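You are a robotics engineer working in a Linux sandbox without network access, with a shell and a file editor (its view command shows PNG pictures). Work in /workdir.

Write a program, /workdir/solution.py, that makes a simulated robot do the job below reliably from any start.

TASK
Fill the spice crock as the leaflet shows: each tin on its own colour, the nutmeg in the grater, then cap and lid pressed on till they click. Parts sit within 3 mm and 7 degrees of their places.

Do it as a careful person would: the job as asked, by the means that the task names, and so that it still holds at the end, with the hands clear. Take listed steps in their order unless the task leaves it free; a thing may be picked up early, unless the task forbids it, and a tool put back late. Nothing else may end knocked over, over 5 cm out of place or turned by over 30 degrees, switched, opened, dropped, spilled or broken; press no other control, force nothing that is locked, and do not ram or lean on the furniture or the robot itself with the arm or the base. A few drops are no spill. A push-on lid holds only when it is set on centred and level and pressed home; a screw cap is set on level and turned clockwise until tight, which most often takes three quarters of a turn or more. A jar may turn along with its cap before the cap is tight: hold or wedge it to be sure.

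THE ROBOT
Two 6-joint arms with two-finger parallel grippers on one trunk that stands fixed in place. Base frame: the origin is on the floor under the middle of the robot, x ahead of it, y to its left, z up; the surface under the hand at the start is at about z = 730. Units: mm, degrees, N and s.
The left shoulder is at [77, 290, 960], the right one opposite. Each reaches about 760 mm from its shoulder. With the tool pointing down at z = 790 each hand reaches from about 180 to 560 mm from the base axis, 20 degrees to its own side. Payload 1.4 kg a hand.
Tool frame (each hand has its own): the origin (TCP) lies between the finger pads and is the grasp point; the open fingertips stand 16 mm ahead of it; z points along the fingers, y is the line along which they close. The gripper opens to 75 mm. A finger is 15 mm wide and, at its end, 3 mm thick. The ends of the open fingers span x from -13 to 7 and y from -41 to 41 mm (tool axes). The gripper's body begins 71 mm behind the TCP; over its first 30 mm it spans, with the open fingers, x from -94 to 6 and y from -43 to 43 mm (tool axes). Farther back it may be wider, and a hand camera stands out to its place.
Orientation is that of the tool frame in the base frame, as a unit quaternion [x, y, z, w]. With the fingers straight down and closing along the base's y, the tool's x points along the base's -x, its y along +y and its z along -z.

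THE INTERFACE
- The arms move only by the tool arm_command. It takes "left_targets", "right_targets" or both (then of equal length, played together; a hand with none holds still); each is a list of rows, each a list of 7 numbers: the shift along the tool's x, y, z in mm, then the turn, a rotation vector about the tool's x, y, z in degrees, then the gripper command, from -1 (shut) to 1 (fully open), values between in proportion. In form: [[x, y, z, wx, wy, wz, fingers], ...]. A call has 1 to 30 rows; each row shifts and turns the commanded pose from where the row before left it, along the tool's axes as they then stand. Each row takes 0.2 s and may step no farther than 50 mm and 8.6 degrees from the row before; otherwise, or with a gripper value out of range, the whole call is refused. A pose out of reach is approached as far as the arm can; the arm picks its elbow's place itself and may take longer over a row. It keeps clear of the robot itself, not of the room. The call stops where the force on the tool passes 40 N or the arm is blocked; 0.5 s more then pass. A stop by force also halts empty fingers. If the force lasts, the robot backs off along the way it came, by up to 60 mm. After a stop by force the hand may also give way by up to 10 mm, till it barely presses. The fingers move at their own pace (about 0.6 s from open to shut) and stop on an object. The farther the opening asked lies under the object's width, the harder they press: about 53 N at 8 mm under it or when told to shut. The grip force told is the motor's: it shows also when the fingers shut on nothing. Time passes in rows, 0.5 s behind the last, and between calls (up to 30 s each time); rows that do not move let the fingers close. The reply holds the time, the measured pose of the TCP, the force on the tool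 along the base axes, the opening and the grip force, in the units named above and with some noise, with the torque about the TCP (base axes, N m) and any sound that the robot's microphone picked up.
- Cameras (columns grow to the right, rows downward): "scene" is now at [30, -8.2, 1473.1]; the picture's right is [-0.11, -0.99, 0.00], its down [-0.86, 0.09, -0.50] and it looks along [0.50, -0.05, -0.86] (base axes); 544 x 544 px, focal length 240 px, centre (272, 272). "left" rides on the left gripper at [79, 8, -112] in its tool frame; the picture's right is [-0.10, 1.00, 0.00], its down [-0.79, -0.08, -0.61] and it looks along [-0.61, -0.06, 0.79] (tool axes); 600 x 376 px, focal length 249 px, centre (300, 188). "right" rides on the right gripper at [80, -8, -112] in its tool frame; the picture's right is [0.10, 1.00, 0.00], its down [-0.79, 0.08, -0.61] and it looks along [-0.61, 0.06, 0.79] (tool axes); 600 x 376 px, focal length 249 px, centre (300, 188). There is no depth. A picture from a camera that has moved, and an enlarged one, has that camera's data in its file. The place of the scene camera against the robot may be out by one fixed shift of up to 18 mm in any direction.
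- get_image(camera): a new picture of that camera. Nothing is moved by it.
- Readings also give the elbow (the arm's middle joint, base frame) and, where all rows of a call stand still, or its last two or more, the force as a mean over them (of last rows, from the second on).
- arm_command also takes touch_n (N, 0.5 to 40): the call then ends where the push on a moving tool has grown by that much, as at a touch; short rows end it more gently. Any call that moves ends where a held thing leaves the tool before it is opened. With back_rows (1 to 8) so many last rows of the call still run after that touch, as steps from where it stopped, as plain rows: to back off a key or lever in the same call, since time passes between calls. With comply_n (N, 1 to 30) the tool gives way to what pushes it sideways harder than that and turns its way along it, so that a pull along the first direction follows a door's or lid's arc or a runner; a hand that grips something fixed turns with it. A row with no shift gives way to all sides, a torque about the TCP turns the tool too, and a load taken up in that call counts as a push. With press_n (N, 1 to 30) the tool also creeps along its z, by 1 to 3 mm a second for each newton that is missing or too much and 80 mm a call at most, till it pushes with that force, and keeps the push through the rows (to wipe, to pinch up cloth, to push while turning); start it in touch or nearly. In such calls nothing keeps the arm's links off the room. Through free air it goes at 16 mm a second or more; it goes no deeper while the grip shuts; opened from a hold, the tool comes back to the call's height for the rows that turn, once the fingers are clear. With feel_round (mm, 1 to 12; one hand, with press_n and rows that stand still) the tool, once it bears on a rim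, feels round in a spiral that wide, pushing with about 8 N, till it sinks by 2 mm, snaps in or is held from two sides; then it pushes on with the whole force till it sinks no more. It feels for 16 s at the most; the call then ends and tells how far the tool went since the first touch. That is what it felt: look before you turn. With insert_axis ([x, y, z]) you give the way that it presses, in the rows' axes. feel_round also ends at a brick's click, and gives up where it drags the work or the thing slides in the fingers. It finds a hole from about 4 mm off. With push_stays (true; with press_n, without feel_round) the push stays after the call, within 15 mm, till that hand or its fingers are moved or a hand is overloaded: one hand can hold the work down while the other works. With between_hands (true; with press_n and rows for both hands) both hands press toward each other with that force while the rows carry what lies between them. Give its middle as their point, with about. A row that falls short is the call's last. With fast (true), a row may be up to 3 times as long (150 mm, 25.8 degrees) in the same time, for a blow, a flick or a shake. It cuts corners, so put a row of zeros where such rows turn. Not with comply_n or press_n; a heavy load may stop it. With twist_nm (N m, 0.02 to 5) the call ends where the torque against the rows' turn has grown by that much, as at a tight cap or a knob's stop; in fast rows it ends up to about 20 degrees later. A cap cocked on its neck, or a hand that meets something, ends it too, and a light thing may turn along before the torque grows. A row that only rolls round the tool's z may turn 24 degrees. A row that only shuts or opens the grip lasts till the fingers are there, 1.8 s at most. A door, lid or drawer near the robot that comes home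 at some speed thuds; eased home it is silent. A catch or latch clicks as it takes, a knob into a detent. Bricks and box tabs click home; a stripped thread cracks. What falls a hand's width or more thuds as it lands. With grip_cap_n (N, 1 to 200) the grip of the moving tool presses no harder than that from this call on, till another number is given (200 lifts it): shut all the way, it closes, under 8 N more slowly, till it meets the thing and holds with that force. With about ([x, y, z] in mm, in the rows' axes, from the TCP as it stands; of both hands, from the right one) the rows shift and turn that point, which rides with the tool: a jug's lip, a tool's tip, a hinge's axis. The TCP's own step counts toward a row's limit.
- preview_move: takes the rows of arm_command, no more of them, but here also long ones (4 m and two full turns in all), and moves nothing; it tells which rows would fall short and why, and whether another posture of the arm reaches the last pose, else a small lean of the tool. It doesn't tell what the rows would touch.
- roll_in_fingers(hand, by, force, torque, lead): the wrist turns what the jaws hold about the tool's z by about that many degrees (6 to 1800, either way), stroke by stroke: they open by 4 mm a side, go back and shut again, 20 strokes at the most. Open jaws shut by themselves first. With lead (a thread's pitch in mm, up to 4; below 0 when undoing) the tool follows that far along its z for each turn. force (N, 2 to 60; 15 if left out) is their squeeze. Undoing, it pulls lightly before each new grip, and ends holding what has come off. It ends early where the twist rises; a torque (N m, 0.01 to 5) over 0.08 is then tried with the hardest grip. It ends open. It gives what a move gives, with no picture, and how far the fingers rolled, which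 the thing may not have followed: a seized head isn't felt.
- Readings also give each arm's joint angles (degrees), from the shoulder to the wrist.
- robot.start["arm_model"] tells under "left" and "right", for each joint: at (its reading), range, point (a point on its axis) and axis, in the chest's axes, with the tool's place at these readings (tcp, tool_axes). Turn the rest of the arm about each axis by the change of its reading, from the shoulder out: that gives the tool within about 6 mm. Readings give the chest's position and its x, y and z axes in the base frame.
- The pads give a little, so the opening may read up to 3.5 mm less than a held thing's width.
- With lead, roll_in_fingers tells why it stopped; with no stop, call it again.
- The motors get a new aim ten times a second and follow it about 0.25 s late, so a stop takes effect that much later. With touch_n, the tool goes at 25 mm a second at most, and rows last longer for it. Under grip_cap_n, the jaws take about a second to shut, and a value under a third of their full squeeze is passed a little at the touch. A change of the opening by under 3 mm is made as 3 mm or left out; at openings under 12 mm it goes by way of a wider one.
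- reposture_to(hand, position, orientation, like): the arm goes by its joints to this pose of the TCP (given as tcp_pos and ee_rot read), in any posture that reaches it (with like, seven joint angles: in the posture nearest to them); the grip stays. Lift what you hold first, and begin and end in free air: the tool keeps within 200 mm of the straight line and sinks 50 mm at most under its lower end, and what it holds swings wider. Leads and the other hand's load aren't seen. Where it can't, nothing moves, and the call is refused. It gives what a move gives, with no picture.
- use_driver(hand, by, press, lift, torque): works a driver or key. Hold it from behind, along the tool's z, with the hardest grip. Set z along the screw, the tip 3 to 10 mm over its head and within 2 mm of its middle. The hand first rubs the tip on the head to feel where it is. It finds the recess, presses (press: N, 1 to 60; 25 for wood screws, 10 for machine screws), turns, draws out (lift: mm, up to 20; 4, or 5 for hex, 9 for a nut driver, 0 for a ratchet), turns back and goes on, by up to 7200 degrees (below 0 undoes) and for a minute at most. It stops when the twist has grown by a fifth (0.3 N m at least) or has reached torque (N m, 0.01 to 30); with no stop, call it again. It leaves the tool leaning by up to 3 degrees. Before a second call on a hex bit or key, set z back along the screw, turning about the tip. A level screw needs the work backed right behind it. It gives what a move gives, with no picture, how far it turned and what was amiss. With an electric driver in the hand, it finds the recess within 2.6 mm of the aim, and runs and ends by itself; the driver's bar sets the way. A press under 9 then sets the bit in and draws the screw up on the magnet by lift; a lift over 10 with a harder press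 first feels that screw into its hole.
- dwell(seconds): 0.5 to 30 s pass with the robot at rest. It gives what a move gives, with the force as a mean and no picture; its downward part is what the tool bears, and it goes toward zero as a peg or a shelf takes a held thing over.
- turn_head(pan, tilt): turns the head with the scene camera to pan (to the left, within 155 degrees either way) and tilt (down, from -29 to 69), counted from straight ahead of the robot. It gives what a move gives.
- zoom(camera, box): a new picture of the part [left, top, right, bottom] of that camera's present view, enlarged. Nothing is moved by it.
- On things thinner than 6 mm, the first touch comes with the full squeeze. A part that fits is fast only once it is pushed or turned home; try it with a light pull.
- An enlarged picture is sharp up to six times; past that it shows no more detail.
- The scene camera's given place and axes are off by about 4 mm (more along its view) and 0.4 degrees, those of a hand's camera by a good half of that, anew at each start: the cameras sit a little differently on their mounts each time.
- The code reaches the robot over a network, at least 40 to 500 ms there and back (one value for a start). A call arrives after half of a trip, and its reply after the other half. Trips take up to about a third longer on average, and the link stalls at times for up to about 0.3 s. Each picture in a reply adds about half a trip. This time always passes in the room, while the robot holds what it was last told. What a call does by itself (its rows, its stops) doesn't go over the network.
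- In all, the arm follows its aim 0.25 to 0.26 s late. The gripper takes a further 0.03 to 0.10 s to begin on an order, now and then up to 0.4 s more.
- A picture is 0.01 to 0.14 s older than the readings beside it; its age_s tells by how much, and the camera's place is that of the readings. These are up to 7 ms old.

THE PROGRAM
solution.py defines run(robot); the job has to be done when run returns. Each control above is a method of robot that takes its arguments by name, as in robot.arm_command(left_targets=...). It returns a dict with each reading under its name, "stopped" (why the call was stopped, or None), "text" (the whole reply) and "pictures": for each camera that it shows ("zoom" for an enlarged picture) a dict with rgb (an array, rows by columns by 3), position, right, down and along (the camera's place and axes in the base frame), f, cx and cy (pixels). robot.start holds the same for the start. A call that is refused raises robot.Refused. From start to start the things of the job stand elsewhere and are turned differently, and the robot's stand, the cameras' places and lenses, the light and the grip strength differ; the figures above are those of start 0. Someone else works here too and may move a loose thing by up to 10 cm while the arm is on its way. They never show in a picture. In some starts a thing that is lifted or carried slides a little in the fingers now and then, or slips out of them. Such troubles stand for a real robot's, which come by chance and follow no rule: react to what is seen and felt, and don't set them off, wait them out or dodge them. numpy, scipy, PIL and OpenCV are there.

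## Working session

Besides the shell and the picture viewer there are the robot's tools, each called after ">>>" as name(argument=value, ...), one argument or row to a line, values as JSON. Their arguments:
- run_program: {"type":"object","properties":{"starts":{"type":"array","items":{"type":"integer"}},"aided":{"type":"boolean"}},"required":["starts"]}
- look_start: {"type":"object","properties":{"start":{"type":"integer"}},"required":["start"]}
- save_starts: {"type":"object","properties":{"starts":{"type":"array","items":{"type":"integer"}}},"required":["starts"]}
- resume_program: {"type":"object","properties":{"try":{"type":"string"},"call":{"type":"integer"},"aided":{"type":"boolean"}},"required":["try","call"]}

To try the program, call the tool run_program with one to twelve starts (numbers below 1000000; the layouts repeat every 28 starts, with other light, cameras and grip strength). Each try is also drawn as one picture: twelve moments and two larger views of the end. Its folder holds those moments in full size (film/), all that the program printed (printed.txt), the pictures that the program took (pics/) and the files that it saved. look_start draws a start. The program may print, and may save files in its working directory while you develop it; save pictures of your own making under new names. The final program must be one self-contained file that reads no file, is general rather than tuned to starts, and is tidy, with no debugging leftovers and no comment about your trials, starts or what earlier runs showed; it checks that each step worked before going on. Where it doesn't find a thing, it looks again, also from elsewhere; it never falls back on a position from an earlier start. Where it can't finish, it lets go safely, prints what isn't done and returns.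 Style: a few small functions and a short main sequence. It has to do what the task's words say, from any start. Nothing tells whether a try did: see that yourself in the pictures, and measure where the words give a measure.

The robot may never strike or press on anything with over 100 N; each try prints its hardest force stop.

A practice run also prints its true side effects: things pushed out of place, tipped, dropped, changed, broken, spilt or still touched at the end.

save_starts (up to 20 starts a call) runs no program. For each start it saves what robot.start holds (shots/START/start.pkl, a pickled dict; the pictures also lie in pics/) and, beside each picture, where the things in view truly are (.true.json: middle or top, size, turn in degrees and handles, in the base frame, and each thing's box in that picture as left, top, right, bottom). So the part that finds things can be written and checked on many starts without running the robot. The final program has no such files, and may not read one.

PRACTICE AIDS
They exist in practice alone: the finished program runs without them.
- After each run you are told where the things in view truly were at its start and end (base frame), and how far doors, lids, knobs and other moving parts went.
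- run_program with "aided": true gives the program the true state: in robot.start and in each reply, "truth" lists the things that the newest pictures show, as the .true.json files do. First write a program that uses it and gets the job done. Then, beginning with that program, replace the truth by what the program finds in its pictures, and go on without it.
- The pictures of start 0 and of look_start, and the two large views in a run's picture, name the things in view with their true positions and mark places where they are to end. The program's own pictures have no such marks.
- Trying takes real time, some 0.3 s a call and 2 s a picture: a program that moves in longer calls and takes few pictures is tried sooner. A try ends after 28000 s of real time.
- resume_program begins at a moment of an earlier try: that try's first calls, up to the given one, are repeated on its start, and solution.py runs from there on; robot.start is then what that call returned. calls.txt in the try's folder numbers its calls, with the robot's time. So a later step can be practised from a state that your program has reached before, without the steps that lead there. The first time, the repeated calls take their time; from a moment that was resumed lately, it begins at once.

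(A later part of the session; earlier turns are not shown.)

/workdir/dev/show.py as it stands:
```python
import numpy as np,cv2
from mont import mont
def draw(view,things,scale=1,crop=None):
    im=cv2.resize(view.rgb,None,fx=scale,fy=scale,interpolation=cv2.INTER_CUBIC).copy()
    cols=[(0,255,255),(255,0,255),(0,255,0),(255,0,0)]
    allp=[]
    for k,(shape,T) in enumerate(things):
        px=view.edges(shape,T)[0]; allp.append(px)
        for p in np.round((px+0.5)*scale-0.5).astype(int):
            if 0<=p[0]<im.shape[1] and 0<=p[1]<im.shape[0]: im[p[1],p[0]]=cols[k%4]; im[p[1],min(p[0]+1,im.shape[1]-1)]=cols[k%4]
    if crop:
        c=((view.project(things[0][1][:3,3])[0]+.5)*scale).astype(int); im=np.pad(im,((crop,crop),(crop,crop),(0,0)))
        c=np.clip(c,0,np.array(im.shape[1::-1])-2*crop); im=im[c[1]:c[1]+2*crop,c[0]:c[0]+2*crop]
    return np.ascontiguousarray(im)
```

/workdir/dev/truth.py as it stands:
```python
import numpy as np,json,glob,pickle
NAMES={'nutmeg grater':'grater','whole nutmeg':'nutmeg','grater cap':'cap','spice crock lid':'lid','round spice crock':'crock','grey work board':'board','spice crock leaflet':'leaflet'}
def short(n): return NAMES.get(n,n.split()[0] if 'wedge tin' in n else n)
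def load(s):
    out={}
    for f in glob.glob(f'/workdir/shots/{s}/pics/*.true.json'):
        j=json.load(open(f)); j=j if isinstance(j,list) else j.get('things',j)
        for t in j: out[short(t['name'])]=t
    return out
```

```bash
cd /workdir; cat dev/p5_survey.py dev/p6_job.py dev/debug.py dev/build.py
```

```text
# ---------------------------------------------------------------- finding things with the head camera

TABLE = 730
COLOURS = {  # log red, green and blue, against the board's grey
    "lid": (0.11, -0.1, -0.25), "turmeric": (0.69, 0.68, -0.26), "bay": (-0.56, 0.22, -0.37),
    "paprika": (0.48, -0.61, -0.59), "juniper": (-0.86, -0.24, 0.5), "sumac": (-0.12, -0.51, 0.38),
    "mace": (0.67, 0.22, -0.46), "ginger": (0.6, 0.7, 0.76), "cloves": (0, -0.26, -0.48),
    "cap": (0.7, 0.65, -0.05), "grater": (0, 0, 0), "nutmeg": (0.02, -0.24, -0.56)}
SHINY = {"cap": 2.0, "grater": 5.0}  # how many times more their colour varies


class Head:
    """The scene camera, turned to the table."""

    def __init__(self, robot):
        robot.turn_head(pan=0, tilt=58)
        self.robot, self.lens = robot, robot.get_image(camera="scene")["pictures"]["scene"]

    def look(self, place, radius):
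        ring = place + lathe([(radius, 0)])[0]
        picture = enlarge(self.robot, "scene", self.lens, camera_pose(self.lens), ring, 0)
        return View(picture, camera_pose(picture))


def difference(colours, other):
    """The squared difference of log colours, in which hue counts for more than brightness."""
    brighter = (colours - other).mean(-1, keepdims=True)
    return ((colours - other - brighter) ** 2).sum(-1) + (brighter[..., 0] / 2.5) ** 2


def colour_at(view, points):
    pixels = view.project(points)[0].astype(int)
    x, y = pixels[((pixels >= 0) & (pixels < view.size)).all(1)].T
    return np.median(view.colours[y, x], 0)


def find_crock(head, scene):
    """Find the crock and the board under it."""
    level, filled = pose((480, 0, TABLE + BOARD_THICK)), scene.filled_crock()
    wide = head.look(level[:3, 3], 620)
    guesses = [pose((0, y, 0)) @ level @ spin(a) for y in (-150, 0, 150) for a in range(0, 45, 9)]
    if scene.crock is not None:
        guesses = around(scene.crock, wide, (0,), range(-18, 19, 9))
    crock = search(wide, filled, guesses, 150, (30, 10, 0.4, 20))[0]
    close = head.look(crock[:3, 3], 130)
    crock, score = locate(close, filled, crock, 30, (20, 20, 0.4, 20))
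    if score < 0.4:
        raise Trouble("the crock is not to be seen")
    guesses = [pose(crock[:3, 3], (0, 0, a)) for a in range(-8, 9, 2)]
    board = search(wide, BOARD, guesses, 130, (30, 5, 0.05, 5))[0]
    board = pose(wide.at_height(wide.project(board[:3, 3])[0], crock[2, 3]), turn_of(board))
    scene.board, scene.crock = fit(wide, BOARD, board, (30, 0.1, 0.02, 5))[0], crock
    return close


def name_bays(view, scene):
    """Tell from their colours which bay is whose."""
    angles, patch = np.arange(0, 360, 45), np.mgrid[40:62:2, -6:7:2, 6:7].reshape(3, -1).T
    seen = np.array([colour_at(view, apply(scene.crock @ spin(a), patch)) for a in angles])
    paler = 0.65 * np.array([COLOURS[name] for name in TINS])
    misfit = difference((paler - paler.mean(0))[:, None], seen - seen.mean(0))
    scene.bays = dict(zip(TINS, angles[linear_sum_assignment(misfit)[1]].tolist()))


def attitudes(kind, downhill):
    """The ways that a part can stand, lean off an edge or lie, each with the doubt about its tilt."""
    turns = [spin(a) for a in range(0, 360, 15)]
    upright = turns if kind is TIN else turns[:1]
    ways = [(upright, 1.5)]
    if downhill.any() and kind is not NUTMEG:
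        angles = {LID: (6,), CAP: (22, 34)}.get(kind, (19,))
        ways.append(([pose(turn=np.cross((0, 0, a), downhill)) @ turn for turn in upright for a in angles], 8))
    sides = [pose(turn=(0, 90, 0))] if kind in (TIN, GRATER) else []
    sides += [pose(turn=(90 * way, 0, 0)) @ spin(22.5 * way) for way in (1, -1) if kind is TIN]
    return ways + [([turn @ side for turn in turns], 4) for side in sides]


def settle(view, relief, shape, T):
    """T moved along the line of sight till the shape rests on what is under it."""
    away = unit(T[:3, 3] - view.eye)
    for _ in range(3):
        points = apply(T, shape.points)
        T = pose(away * (relief.under(points) - points[:, 2]).max() / away[2] * 0.8) @ T
    return T


def recognise(view, relief, kind, pixel):
    """Scored poses for a part that shows about this pixel."""
    corners = kind.shape.corners
    middle, radius = (corners.min(0) + corners.max(0)) / 2, np.ptp(corners[:, 0]) / 2
    place = view.at_height(pixel, relief.top.min() + middle[2] + 6)
    place = view.at_height(pixel, relief.under(place) + middle[2])
    ring = lathe([(radius + 10, 0)])[0]
    heights = relief.under(place + ring)
    for turns, tilt in attitudes(kind, unit((heights.mean() - heights) @ ring) * (np.ptp(heights) > 4)):
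        guesses = [settle(view, relief, kind.shape, pose(place) @ turn @ pose(-middle)) for turn in turns]
        T, score = search(view, kind.shape, guesses, 14 + 0.5 * radius, (10, 4, tilt, 10))
        yield settle(view, relief, kind.shape, T), score - 0.005 * tilt


def blur(image, width):
    return cv2.GaussianBlur(image.astype(np.float32), (0, 0), width)


class Tile:
    """A view of a part of the table, with what stands out from the table and the board."""

    def __init__(self, view, scene):
        self.view, self.scale = view, view.f / norm(view.eye - view.at_height(view.size / 2, TABLE))
        rim = BOARD.points[BOARD.points[:, 2] == 0]
        grey, wood = (colour_at(view, apply(scene.board, rim * np.r_[1 + d / BOARD_HALF, 0])) for d in (-12, 45))
        board = view.outline(apply(scene.board, BOARD.corners))
        self.colours = view.colours - grey
        self.odd = 1 - np.exp(-difference(view.colours, np.where(board[..., None], grey, wood)) / 0.2 ** 2)
        self.free = view.outline(apply(scene.board, [(x, y, 0) for x in (-290, 190) for y in (-600, 600)]))
        self.free &= blur((self.odd > 0.7) & ~board, 50 * self.scale) < 0.4
        seams = np.zeros(view.size[::-1], np.uint8)
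        seams[tuple(view.edges(BOARD, scene.board)[0].round().astype(int).T[::-1])] = 1
        self.sharp = (norm(view.slopes, axis=(0, 3)) > 0.12) & (cv2.dilate(seams, np.ones((7, 9))) == 0)

    def like(self, name):
        return self.odd * np.exp(-difference(self.colours, COLOURS[name]) / (0.3 * SHINY.get(name, 1)) ** 2)

    def candidates(self, scene, name):
        """The pixels that look most like the part, with their strengths."""
        taken = np.any([self.view.outline(apply(T, shape.corners)) for shape, T in scene.solids(but=name)], 0)
        bare, size = blur(taken, 2) < 0.05, np.ptp(KINDS[name].shape.corners[:, 0]) * self.scale
        outlined = np.minimum(blur(self.sharp & bare, size / 2) * size / 4, 1)
        blobs = blur(self.like(name) * bare, size / 4) * outlined * self.free
        peaks = np.argwhere((blobs == cv2.dilate(blobs, np.ones((int(size / 2),) * 2))) & (blobs > 0.05))
        return [(blobs[y, x], self, np.array([x, y])) for y, x in peaks]

    def agreement(self, name, T):
        """How well the colours within the part's outline suit it."""
        kind, view = KINDS[name], self.view
        points = apply(T, kind.shape.corners)
        core = view.outline(points.mean(0) + (points - points.mean(0)) * (0.45 if kind is NUTMEG else 0.9))
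        suits = min(1, 0.4 + self.like(name)[core].sum() / max(core.sum(), 1))
        if kind not in (TIN, GRATER):
            return suits
        top = self.colours[view.outline(apply(T, lathe([(6, 42)])[0]))]
        if unit(view.eye - T[:3, 3]) @ T[:3, 2] < 0.1 or not len(top):
            return 0.85 * suits
        brass_knob, dark_mouth = 0.7 + 0.6 * np.percentile(top[:, 1], 97), 0.5 - 0.6 * top.mean()
        return suits * np.clip(brass_knob if kind is TIN else dark_mouth, 0.5, 1.1)


def find(tiles, scene, name):
    """The pose of a loose part, or None."""
    relief = Relief(Scene(scene.board, scene.crock, scene.bays, {}, scene.seated), but=name, margin=1)
    spots = sorted((spot for tile in tiles for spot in tile.candidates(scene, name)), key=lambda spot: -spot[0])
    findings = [(None, 0.2)]
    for strength, tile, pixel in spots[:8]:
        if strength > 0.6 * spots[0][0] or best(findings)[1] < 0.5:
            findings += [(T, score * tile.agreement(name, T))
                         for T, score in recognise(tile.view, relief, KINDS[name], pixel)]
    return best(findings)[0]


def survey(head, scene, names):
    """Look over the whole table for these parts."""
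    tiles = [Tile(head.look(apply(scene.board, (-40, y, 0)), 290), scene) for y in (-330, 0, 330)]
    for name in names:
        scene.loose.pop(name, None)
    for name in sorted(names, key=list(COLOURS).index):
        T = find(tiles, scene, name)
        if T is not None:
            scene.loose[name] = T
# ---------------------------------------------------------------- handling the parts

CARRY = 140  # height of the hand over the board between places


def park(arm, floor):
    """Take the hand out of the way of the other hand and of the head's view."""
    if not arm.parked:
        arm.travel(pose((150, 560 * arm.side, 1000), (0, 0, 30 * arm.side)) @ DOWN, floor + CARRY)
    arm.parked = True


def calibrate(arm, scene):
    """Find the hand's camera by a look at the fingers, and the hand by a look at the crock."""
    out = unit((scene.crock[:3, 3] - (60, 300 * arm.side, 0)) * (1, 1, 0))
    over = pose(scene.crock[:3, 3] - 35 * out + (0, 0, 135), swing((1, 0, 0), out))
    arm.opening = 60
    arm.travel(over @ pose(turn=(0, -14, 0)) @ DOWN, scene.floor + CARRY)
    tips = fingers(arm.width, profile=FINGER[:2])
    view = arm.look(tips, arm.tool, 10)
    view.screens = []
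    seen, score = locate(view, tips, arm.tool, 10, (6, 6, 0.1, 0.1))
    if score < 0.4:
        raise Trouble(f"the {arm.name} hand does not see its fingers")
    arm.mount = inv(seen) @ view.camera
    seen, score = locate(arm.look(CROCK, scene.crock, 35), CROCK, scene.crock, 45, (20, 20, 5, 8))
    if score < 0.45:
        raise Trouble(f"the {arm.name} hand does not see the crock")
    tool = scene.crock @ inv(seen) @ arm.tool
    arm.offset = pose(tool[:3, 3] - arm.reading[:3, 3])
    arm.twist = inv(arm.offset @ arm.reading) @ tool


def sight(arm, scene, name, T, reach):
    """The pose of a part near T, as this hand sees it."""
    others = [(shape, P) for shape, P in scene.solids(but=name) if norm(P[:3, 3] - T[:3, 3]) < 80]
    view = arm.look(KINDS[name].shape, T, reach + 8, others)
    seen, score = locate(view, KINDS[name].shape, T, reach, (10, 10, 4, 8))
    if score < 0.38:
        raise Trouble(f"the {name} is not where it was")
    return seen


def gripped(arm, name):
    return arm.held is not None and -5 < arm.width - KINDS[name].width < 3


def check_hold(arm, name, view=None):
    """Make sure that the part is in the fingers, and see how it sits there."""
    if not gripped(arm, name):
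        raise Trouble(f"the {name} is not in the fingers")
    shape = KINDS[name].shape
    seen, score = locate(view or arm.look(shape, arm.part, 15), shape, arm.part, 10, (5, 5, 5, 8))
    if score < 0.3:
        raise Trouble(f"the {name} has moved in the fingers")
    arm.held = inv(arm.tool) @ seen


def way_out(T, distance):
    """The shift by which the hand leaves a part."""
    return pose(distance * unit(0.6 * T[:3, 2] + (0, 0, 1)))


def aim(arm, name, T):
    """The tool pose that brings the held part to T, with no needless turn of a round part."""
    if KINDS[name] is not TIN:
        T = nudge(arm.part, np.r_[(T - arm.part)[:3, 3], swing(arm.part[:3, 2], T[:3, 2])])
    return T @ inv(arm.held)


def pick(arm, scene, name, grasp):
    """Take the part up."""
    T, arm.opening = scene.loose[name], KINDS[name].width + 2 * PLAY
    arm.travel(way_out(T, 55) @ T @ grasp, scene.floor + CARRY)
    T = sight(arm, scene, name, T, 28)
    arm.approach(way_out(T, 22) @ T @ grasp)
    T = sight(arm, scene, name, T, 8)
    arm.reach(T @ grasp)
    arm.held = inv(arm.tool) @ T
    arm.set_fingers(0, grip_cap_n=20 if name == "nutmeg" else 200)
    arm.shift(way_out(T, 30) @ arm.tool, step=10, rest=1)
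    check_hold(arm, name)


def release(arm, name):
    T, arm.held = arm.part, None
    arm.set_fingers(KINDS[name].width + PLAY)
    arm.shift(way_out(T, 35) @ arm.tool, step=10, rest=1)


def set_down(arm, scene, name, T):
    """Put the held part on a free place."""
    arm.travel(up(25) @ T @ inv(arm.held), scene.floor + CARRY)
    check_hold(arm, name)
    arm.approach(up(10) @ aim(arm, name, T))
    arm.press(3, rows=8)
    scene.loose[name] = pose((arm.part - T)[:3, 3] * (1, 1, 0)) @ T
    release(arm, name)


def line_up(head, arm, scene, name):
    """Bring the held part over its seat; returns the crock's pose as seen."""
    kind, filled, crock = KINDS[name], scene.filled_crock(), scene.crock
    goal = up(kind.clear - kind.seat) @ scene.seat(name)
    for attempt in range(5):
        arm.approach(aim(arm, name, crock @ goal))
        view = head.look(apply(crock, (0, 0, 50)), 150) if kind is LID else arm.look(kind.shape, arm.part, 50)
        check_hold(arm, name, view)
        if kind is not LID:
            view.screens.append((kind.shape, arm.part))
            crock, score = locate(view, filled, crock, 6 if attempt else 25, (10, 10, 3, 3))
            if score < 0.35:
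                raise Trouble("the crock is not where it was")
        error = change_between(arm.part, aim(arm, name, crock @ goal) @ arm.held)
        if norm(error[:2]) < 2.5 and abs(error[2]) < 4 and norm(error[3:]) < 1.5:
            break
    return crock


def lower(arm, name, seat):
    """Push the lined-up part into its seat; tells whether it went home."""
    kind = KINDS[name]
    arm.heard.clear()
    arm.reach(aim(arm, name, up(kind.mouth - kind.seat) @ seat))
    if kind is NUTMEG:
        return True
    for options in ({}, {"feel_round": 4}):
        arm.press(6, rows=12, **options)
        if kind.press:
            arm.press(kind.press, rows=8)
        if not gripped(arm, name):
            raise Trouble(f"the {name} is not in the fingers")
        if "snap" in str(arm.heard) if kind.press else (arm.part - seat)[2, 3] < 4:
            return True
    return False


def insert(head, arm, scene, name, T):
    """Put the held part in its seat."""
    kind = KINDS[name]
    arm.travel(up(scene.floor + kind.clear + 15 - T[2, 3]) @ T @ inv(arm.held), scene.floor + CARRY)
    for _ in range(3):
        seat = line_up(head, arm, scene, name) @ scene.seat(name)
        if lower(arm, name, seat):
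            break
        arm.shift(up(scene.floor + kind.clear + 5 - arm.part[2, 3]) @ arm.tool, step=6)
    else:
        raise Trouble(f"the {name} does not go in")
    release(arm, name)
    arm.look(kind.shape, seat, 50)
    scene.seated.append(name)
    del scene.loose[name]


def move(head, arms, scene, name):
    """Take the part to its seat, or to a place from which it can be taken better."""
    if name not in scene.loose:
        raise Trouble(f"the {name} is not to be seen")
    arm, grasp, place, final = plan(arms, scene, name)
    for other in arms:
        if other is not arm or name in ("lid", "cap"):
            park(other, scene.floor)
    if name in ("lid", "cap"):
        find_crock(head, scene)
    pick(arm, scene, name, grasp)
    if final:
        insert(head, arm, scene, name, place)
    else:
        set_down(arm, scene, name, place)


def clear_hands(arms, scene, name):
    """Put back what is still held, and take the hands away."""
    for arm in arms:
        if gripped(arm, name):
            with suppress(Trouble):
                set_down(arm, scene, name, scene.loose[name])
        if arm.held is not None:
            release(arm, name)
        park(arm, scene.floor)


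def install(head, arms, scene, name):
    """Move one part till it is in its seat, looking afresh whenever something goes amiss."""
    for _ in range(8):
        try:
            move(head, arms, scene, name)
        except Trouble as trouble:
            print(f"Looking again: {trouble}")
            clear_hands(arms, scene, name)
            find_crock(head, scene)
            survey(head, scene, [other for other in KINDS if other not in scene.seated])
        if name in scene.seated:
            return
    raise Trouble(f"the {name} could not be put in")


def run(robot):
    arms, scene = (Arm(robot, "left", 1), Arm(robot, "right", -1)), Scene()
    for arm in arms:
        park(arm, TABLE)
    head = Head(robot)
    name_bays(find_crock(head, scene), scene)
    survey(head, scene, KINDS)
    for arm in arms[::-1]:
        calibrate(arm, scene)
        park(arm, scene.floor)
    for name in KINDS:
        install(head, arms, scene, name)
    for arm in arms:
        park(arm, scene.floor)
    head.look(apply(scene.crock, (0, 0, 50)), 150)
import sys, time, pickle, functools, traceback, json, os
sys.path.insert(0, '/workdir/dev')
from truth import short
from show import draw
from PIL import Image
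np.set_printoptions(precision=1, suppress=True, linewidth=220)
_LOG = open('log.txt', 'w', buffering=1); _D = dict(depth=0, views=[], truth={}, t=0, n=0)
def _log(*a): print('  ' * _D['depth'] + ' '.join(str(x) for x in a), file=_LOG)
def _p(T): return f'{T[:3,3]}'
def _ang(T): return f'tilt{tilt_of(T):.1f} yaw{np.degrees(np.arctan2(T[1,0],T[0,0])):.1f}'
def _wrap(name, before=None, after=None, owner=None):
    f = getattr(owner, name) if owner else globals()[name]
    @functools.wraps(f)
    def g(*a, **k):
        if before: _log(f'[{_D["t"]:.0f}]', name, before(*a, **k))
        _D['depth'] += bool(before)
        try: r = f(*a, **k)
        except Trouble as e:
            if not hasattr(e, 'told'): _log('TROUBLE', e); e.told = 1
            raise
        finally: _D['depth'] -= bool(before)
        if after:
            m = after(r, *a, **k)
            if m: _log(name, '->', m)
        return r
    setattr(owner, name, g) if owner else globals().__setitem__(name, g)
class _Robot:
    def __init__(s, r): s._r, s.start, s.Refused = r, r.start, r.Refused
    def __getattr__(s, n):
        def call(**k):
            r = getattr(s._r, n)(**k); _D['t'] = r.get('time', _D['t']); _D['n'] += 1
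            for t in r.get('truth') or []: _D['truth'][short(t['name'])] = t
            if n == 'arm_command':
                h = 'left' if 'left_targets' in k else 'right'
                extra = {a: b for a, b in r.items() if not a.startswith(('stopped', 'left', 'right', 'chest', 'head')) and a not in ('time', 'text', 'pictures', 'truth', 'stopped')}
                opts = {a: b for a, b in k.items() if 'targets' not in a and a != 'insert_axis'}
                if r['stopped'] or extra or 'press_n' in opts: _log('CMD', _D['n'], opts, 'stopped:', r['stopped'], extra, 'F', r[h + '_force'], 'w', r[h + '_width'], r[h + '_tcp_pos'])
                if opts and not _D.get('told%s' % sorted(opts)): _D['told%s' % sorted(opts)] = 1; open('texts.txt', 'a').write(r['text'] + '\n\n')
            if n == 'zoom': _D['pic'] = r['pictures']['zoom']
            return r
        return call
_view_init = View.__init__
def _init(self, picture, camera, screens=()):
    _view_init(self, picture, camera, screens); self.rec = dict(pic=picture, camera=camera, screens=[(s.stacks, T) for s, T in screens], fits=[], n=_D['n'], seated=list(_D['scene'].seated) if 'scene' in _D else [])
    self.k = len(_D['views']); _D['views'].append(self.rec)
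View.__init__ = _init
_search, _fit = search, fit
def _name(shape): return next((n for n, k in KINDS.items() if k.shape is shape), 'board' if shape is BOARD else 'crock' if len(shape.stacks) > 2 else 'fingers').replace('turmeric', 'tin')
def _note(view, shape, T, score, start):
    if _D.get('quiet'): return
    _log(f'v{view.k} {_name(shape)} {score:.2f}', _p(T), _ang(T), 'moved', change_between(start, T))
    view.rec['fits'].append((_name(shape), T, score)); view.drawn = getattr(view, 'drawn', {}); view.drawn[_name(shape)] = (shape, T)
    os.makedirs('fits', exist_ok=True); Image.fromarray(draw(view, list(view.drawn.values()))).save(f'fits/v{view.k:03d}.jpg', quality=92)
def search(view, shape, guesses, *a, **k):
    q = _D.get('quiet'); _D['quiet'] = 1
    try: r = _search(view, shape, guesses, *a, **k)
    finally: _D['quiet'] = q
    _note(view, shape, *r, guesses[0]); return r
_locate = locate
def locate(view, shape, T, *a, **k):
    q = _D.get('quiet'); _D['quiet'] = 1
    try: r = _locate(view, shape, T, *a, **k)
    finally: _D['quiet'] = q
    _note(view, shape, *r, T); return r
def fit(view, shape, start, *a, **k):
    r = _fit(view, shape, start, *a, **k)
    _note(view, shape, *r, start)
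    return r
_find = find
_filled = Scene.filled_crock
def _fc(self): _D['scene'] = self; return _filled(self)
Scene.filled_crock = _fc
def find(tiles, scene, name):
    _D['quiet'] = 1; T = _find(tiles, scene, name); _D['quiet'] = 0
    _log('found', name, None if T is None else (_p(T), _ang(T))); return T
def _lean(G): return f'lean {np.degrees(np.arctan2(-G[2,0], -G[2,2])):.0f}'
def _q(arm, T): q, s = joints(arm.side, arm.as_read(T)); return f'q{np.round(q).astype(int)} s{s:.0f}'
_wrap('plan', None, lambda r, arms, scene, name: f'{name} {r[0].name} {_lean(r[1])} pick {_q(r[0], scene.loose[name] @ r[1])} put {_p(r[2])} {_q(r[0], r[2] @ r[1])} final {r[3]}')
_wrap('insert', lambda head, arm, scene, name, *a: f'{arm.name} {name} call {_D["n"]}')
_wrap('lower', None, lambda r, arm, name, seat: f'{r} {name} {change_between(seat, arm.part)}')
for _n in ('pick', 'set_down'): _wrap(_n, lambda arm, scene, name, *a: f'{arm.name} {name} call {_D["n"]}')
_wrap('survey', lambda *a: '')
_wrap('calibrate', lambda arm, scene: arm.name, lambda r, arm, scene: f'offset {_p(arm.offset)} twist {turn_of(arm.twist)} mount {(arm.mount - arm.given_mount)[:3,3]}')
for _n in ('approach', 'reach', 'shift'): _wrap(_n, None, lambda r, arm, T, *a, **k: f'off {change_between(T, arm.tool)} F{arm.reply[arm.name + "_force"]}', Arm)
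_wrap('set_fingers', None, lambda r, arm, o, **k: f'{o} w {arm.width} grip {arm.reply[arm.name + "_grip_force"]}', Arm)
_aim = aim
def aim(arm, name, T):
    r = _aim(arm, name, T); _log('aim err', change_between(r @ arm.held, arm.part)); return r
_run = run
def run(robot):
    t0 = time.time()
    try: _run(_Robot(robot))
    except Exception: _log(traceback.format_exc()[-700:]); print(traceback.format_exc()[-100:])
    _log('END', _D['scene'].seated if 'scene' in _D else '')
    _log('END', _D['t'], 'real', time.time() - t0, 'cpu', time.process_time())
    pickle.dump(dict(views=_D['views'], truth=_D['truth'], bays=_D['scene'].bays), open('views.pkl', 'wb'))
import sys,os
d=os.path.dirname(os.path.abspath(__file__))
def text(parts): return ''.join(open(f'{d}/{p}.py').read().rstrip('\n')+'\n\n\n' for p in parts if os.path.exists(f'{d}/{p}.py')).rstrip('\n')+'\n'
PARTS=['p1_geometry','p2_vision','p3_arm','p4_plan','p5_survey','p6_job']
open(f'{d}/prog.py','w').write(text(PARTS))
if len(sys.argv)>1 and sys.argv[1]!='lib':
    extra=[a for a in sys.argv[1:] if a!='final']
    open(f'{d}/../solution.py','w').write(text(PARTS+extra))
```

>>> run_program(
  starts=[0,1,2,14],
)

```text
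start 0: the program ran to its end; ended at 257 s after 92 calls; force stops 0; side effects: sb nutmeg on the floor; picture: runs/013_start0/film.png
truly, at the start (base frame, mm): round spice crock middle [473.0, -10.0, 759.0], turned -90.0 degrees; paprika wedge tin middle [325.0, -212.0, 752.0], turned 14.0 degrees; ginger wedge tin middle [527.0, -345.0, 764.0], turned -150.0 degrees; bay wedge tin middle [411.0, -311.0, 764.0], turned 91.0 degrees; turmeric wedge tin middle [528.0, -169.0, 764.0], turned 170.0 degrees; sumac wedge tin middle [395.0, -463.0, 764.0], turned 32.0 degrees; mace wedge tin middle [526.0, -263.0, 764.0], turned 135.0 degrees; juniper wedge tin middle [574.0, -437.0, 764.0], turned -90.0 degrees; cloves wedge tin middle [422.0, -207.0, 764.0], turned 140.0 degrees; nutmeg grater middle [537.0, 437.0, 763.0], turned 24.0 degrees; whole nutmeg middle [534.0, 389.0, 752.0], turned -67.0 degrees; grater cap middle [396.0, 386.0, 749.0], turned -45.0 degrees; spice crock lid middle [477.0, 212.0, 775.0], turned -90.0 degrees; grey work board middle [477.0, -10.0, 738.0], turned -90.0 degrees
truly, at the end (base frame, mm): round spice crock middle [473.0, -10.0, 759.0], turned -90.0 degrees; paprika wedge tin middle [325.0, -212.0, 752.0], turned 14.0 degrees; ginger wedge tin middle [527.0, -345.0, 764.0], turned -150.0 degrees; bay wedge tin middle [411.0, -311.0, 764.0], turned 91.0 degrees; turmeric wedge tin middle [528.0, -169.0, 764.0], turned 170.0 degrees; sumac wedge tin middle [395.0, -463.0, 764.0], turned 32.0 degrees; mace wedge tin middle [526.0, -263.0, 764.0], turned 135.0 degrees; juniper wedge tin middle [574.0, -437.0, 764.0], turned -90.0 degrees; cloves wedge tin middle [422.0, -207.0, 764.0], turned 140.0 degrees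; nutmeg grater middle [572.0, 386.0, 758.0], turned 8.0 degrees; whole nutmeg middle [364.0, 718.0, 10.0], turned 113.0 degrees; grater cap middle [396.0, 386.0, 749.0], turned -45.0 degrees; spice crock lid middle [477.0, 212.0, 775.0], turned -90.0 degrees
Looking again: the left arm was stopped on its way: stopped in row 8 (left hand): the held thing left the tool; the commanded pose is now the measured one
Looking again: the grater is not where it was
Looking again: the grater is not where it was
Looking again: the grater is not where it was
Looking again: the grater is not where it was
Looking again: the grater is not where it was
Looking again: the grater is not where it was
Looking again: the grater is not where it was
raise Trouble(f"the {name} could not be put in")
<run_path>.Trouble: the grater could not be put in

start 1: the program ran to its end; ended at 745 s after 385 calls; force stops 1, the hardest at 40 N; side effects: none; picture: runs/013_start1/film.png
truly, at the start (base frame, mm): round spice crock middle [536.0, -19.0, 759.0], turned -90.0 degrees; paprika wedge tin middle [385.0, -307.0, 752.0], turned 84.0 degrees; ginger wedge tin middle [587.0, -354.0, 764.0], turned -150.0 degrees; bay wedge tin middle [489.0, -360.0, 764.0], turned 150.0 degrees; turmeric wedge tin middle [589.0, -178.0, 764.0], turned 170.0 degrees; sumac wedge tin middle [443.0, -467.0, 764.0], turned -173.0 degrees; mace wedge tin middle [587.0, -272.0, 764.0], turned 135.0 degrees; juniper wedge tin middle [595.0, -483.0, 764.0], turned -16.0 degrees; cloves wedge tin middle [487.0, -246.0, 764.0], turned 107.0 degrees; nutmeg grater middle [392.0, 454.0, 746.0], turned -92.0 degrees; grater cap middle [500.0, 447.0, 749.0], turned 24.0 degrees; spice crock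 lid middle [541.0, 203.0, 775.0], turned -90.0 degrees; grey work board middle [540.0, -19.0, 738.0], turned -90.0 degrees
truly, at the end (base frame, mm): round spice crock middle [566.0, -39.0, 759.0], turned -91.0 degrees; paprika wedge tin middle [566.0, -91.0, 772.0], turned -91.0 degrees; ginger wedge tin middle [604.0, -76.0, 772.0], turned -46.0 degrees; bay wedge tin middle [620.0, -39.0, 772.0], turned 0.0 degrees; turmeric wedge tin middle [605.0, -2.0, 772.0], turned 44.0 degrees; mace wedge tin middle [530.0, 0.0, 772.0], turned 134.0 degrees; juniper wedge tin middle [514.0, -38.0, 772.0], turned 179.0 degrees; cloves wedge tin middle [530.0, -75.0, 772.0], turned -135.0 degrees; nutmeg grater middle [567.0, -39.0, 771.0], turned -169.0 degrees; grater cap middle [567.0, -39.0, 789.0], turned 0.0 degrees; spice crock lid middle [566.0, -39.0, 803.0], turned -129.0 degrees
Looking again: the paprika is not where it was

start 2: the program ran to its end; ended at 343 s after 148 calls; force stops 0; side effects: none; picture: runs/013_start2/film.png
truly, at the start (base frame, mm): round spice crock middle [473.0, -10.0, 759.0], turned -90.0 degrees; paprika wedge tin middle [328.0, -283.0, 752.0], turned 170.0 degrees; ginger wedge tin middle [527.0, -345.0, 764.0], turned -150.0 degrees; bay wedge tin middle [429.0, -351.0, 764.0], turned 150.0 degrees; turmeric wedge tin middle [528.0, -169.0, 764.0], turned 170.0 degrees; sumac wedge tin middle [406.0, -492.0, 762.0], turned -154.0 degrees; mace wedge tin middle [526.0, -263.0, 764.0], turned 135.0 degrees; juniper wedge tin middle [571.0, -505.0, 757.0], turned 161.0 degrees; cloves wedge tin middle [423.0, -240.0, 764.0], turned -45.0 degrees; nutmeg grater middle [541.0, 427.0, 763.0],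 turned 1.0 degrees; whole nutmeg middle [454.0, 369.0, 752.0], turned 11.0 degrees; grater cap middle [591.0, 369.0, 745.0], turned -30.0 degrees; spice crock lid middle [477.0, 212.0, 775.0], turned -90.0 degrees; grey work board middle [477.0, -10.0, 738.0], turned -90.0 degrees
truly, at the end (base frame, mm): round spice crock middle [446.0, 8.0, 759.0], turned -90.0 degrees; paprika wedge tin middle [328.0, -283.0, 752.0], turned 170.0 degrees; ginger wedge tin middle [527.0, -345.0, 764.0], turned -150.0 degrees; bay wedge tin middle [429.0, -351.0, 764.0], turned 150.0 degrees; turmeric wedge tin middle [528.0, -169.0, 764.0], turned 170.0 degrees; sumac wedge tin middle [406.0, -492.0, 762.0], turned -154.0 degrees; mace wedge tin middle [526.0, -263.0, 764.0], turned 135.0 degrees; juniper wedge tin middle [571.0, -505.0, 757.0], turned 161.0 degrees; cloves wedge tin middle [423.0, -240.0, 764.0], turned -45.0 degrees; nutmeg grater middle [446.0, 7.0, 771.0], turned -51.0 degrees; whole nutmeg middle [449.0, 7.0, 764.0], turned -70.0 degrees; grater cap middle [590.0, 367.0, 745.0], turned -138.0 degrees; spice crock lid middle [477.0, 212.0, 775.0], turned -90.0 degrees
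Looking again: the crock is not where it was
Looking again: no grasp takes the cap to its seat
Looking again: the cap is not where it was
Looking again: no grasp takes the cap to its seat
Looking again: the cap is not where it was
Looking again: the cap is not where it was
Looking again: no grasp takes the cap to its seat
Looking again: no grasp takes the cap to its seat
   raise Trouble(f"the {name} could not be put in")
<run_path>.Trouble: the cap could not be put in

start 14: the program ran to its end; ended at 563 s after 274 calls; force stops 0; side effects: none; picture: runs/013_start14/film.png
truly, at the start (base frame, mm): round spice crock middle [524.0, 52.0, 759.0], turned -90.0 degrees; paprika wedge tin middle [363.0, -185.0, 752.0], turned -77.0 degrees; ginger wedge tin middle [575.0, -283.0, 764.0], turned -150.0 degrees; bay wedge tin middle [369.0, -295.0, 748.0], turned -86.0 degrees; turmeric wedge tin middle [576.0, -106.0, 764.0], turned 24.0 degrees; sumac wedge tin middle [451.0, -398.0, 764.0], turned 14.0 degrees; mace wedge tin middle [575.0, -202.0, 764.0], turned 135.0 degrees; juniper wedge tin middle [555.0, -437.0, 759.0], turned 144.0 degrees; cloves wedge tin middle [474.0, -168.0, 764.0], turned -122.0 degrees; nutmeg grater middle [437.0, 506.0, 763.0], turned -169.0 degrees; whole nutmeg middle [429.0, 413.0, 752.0], turned 148.0 degrees; grater cap middle [563.0, 488.0, 749.0], turned -78.0 degrees; spice crock lid middle [530.0, 274.0, 775.0], turned -90.0 degrees; grey work board middle [528.0, 52.0, 738.0], turned -90.0 degrees
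truly, at the end (base frame, mm): round spice crock middle [524.0, 52.0, 759.0], turned -90.0 degrees; paprika wedge tin middle [363.0, -185.0, 752.0], turned -77.0 degrees; ginger wedge tin middle [575.0, -283.0, 764.0], turned -150.0 degrees; bay wedge tin middle [369.0, -295.0, 748.0], turned -86.0 degrees; turmeric wedge tin middle [562.0, 89.0, 772.0], turned 43.0 degrees; sumac wedge tin middle [451.0, -398.0, 764.0], turned 14.0 degrees; mace wedge tin middle [575.0, -202.0, 764.0], turned 135.0 degrees; juniper wedge tin middle [555.0, -437.0, 759.0], turned 144.0 degrees; cloves wedge tin middle [474.0, -168.0, 764.0], turned -122.0 degrees; nutmeg grater middle [525.0, 51.0, 771.0], turned 114.0 degrees; whole nutmeg middle [526.0, 51.0, 764.0], turned 101.0 degrees; grater cap middle [525.0, 51.0, 789.0], turned -113.0 degrees; spice crock lid middle [530.0, 274.0, 775.0], turned -90.0 degrees
Looking again: the turmeric is not where it was
Looking again: the bay is not in the fingers
Looking again: the bay is not in the fingers
Looking again: the bay is not in the fingers
Looking again: the bay is not in the fingers
Looking again: the bay is not in the fingers
Looking again: the bay is not in the fingers
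Looking again: the bay is not in the fingers
Looking again: the bay is not in the fingers
   raise Trouble(f"the {name} could not be put in")
<run_path>.Trouble: the bay could not be put in
```

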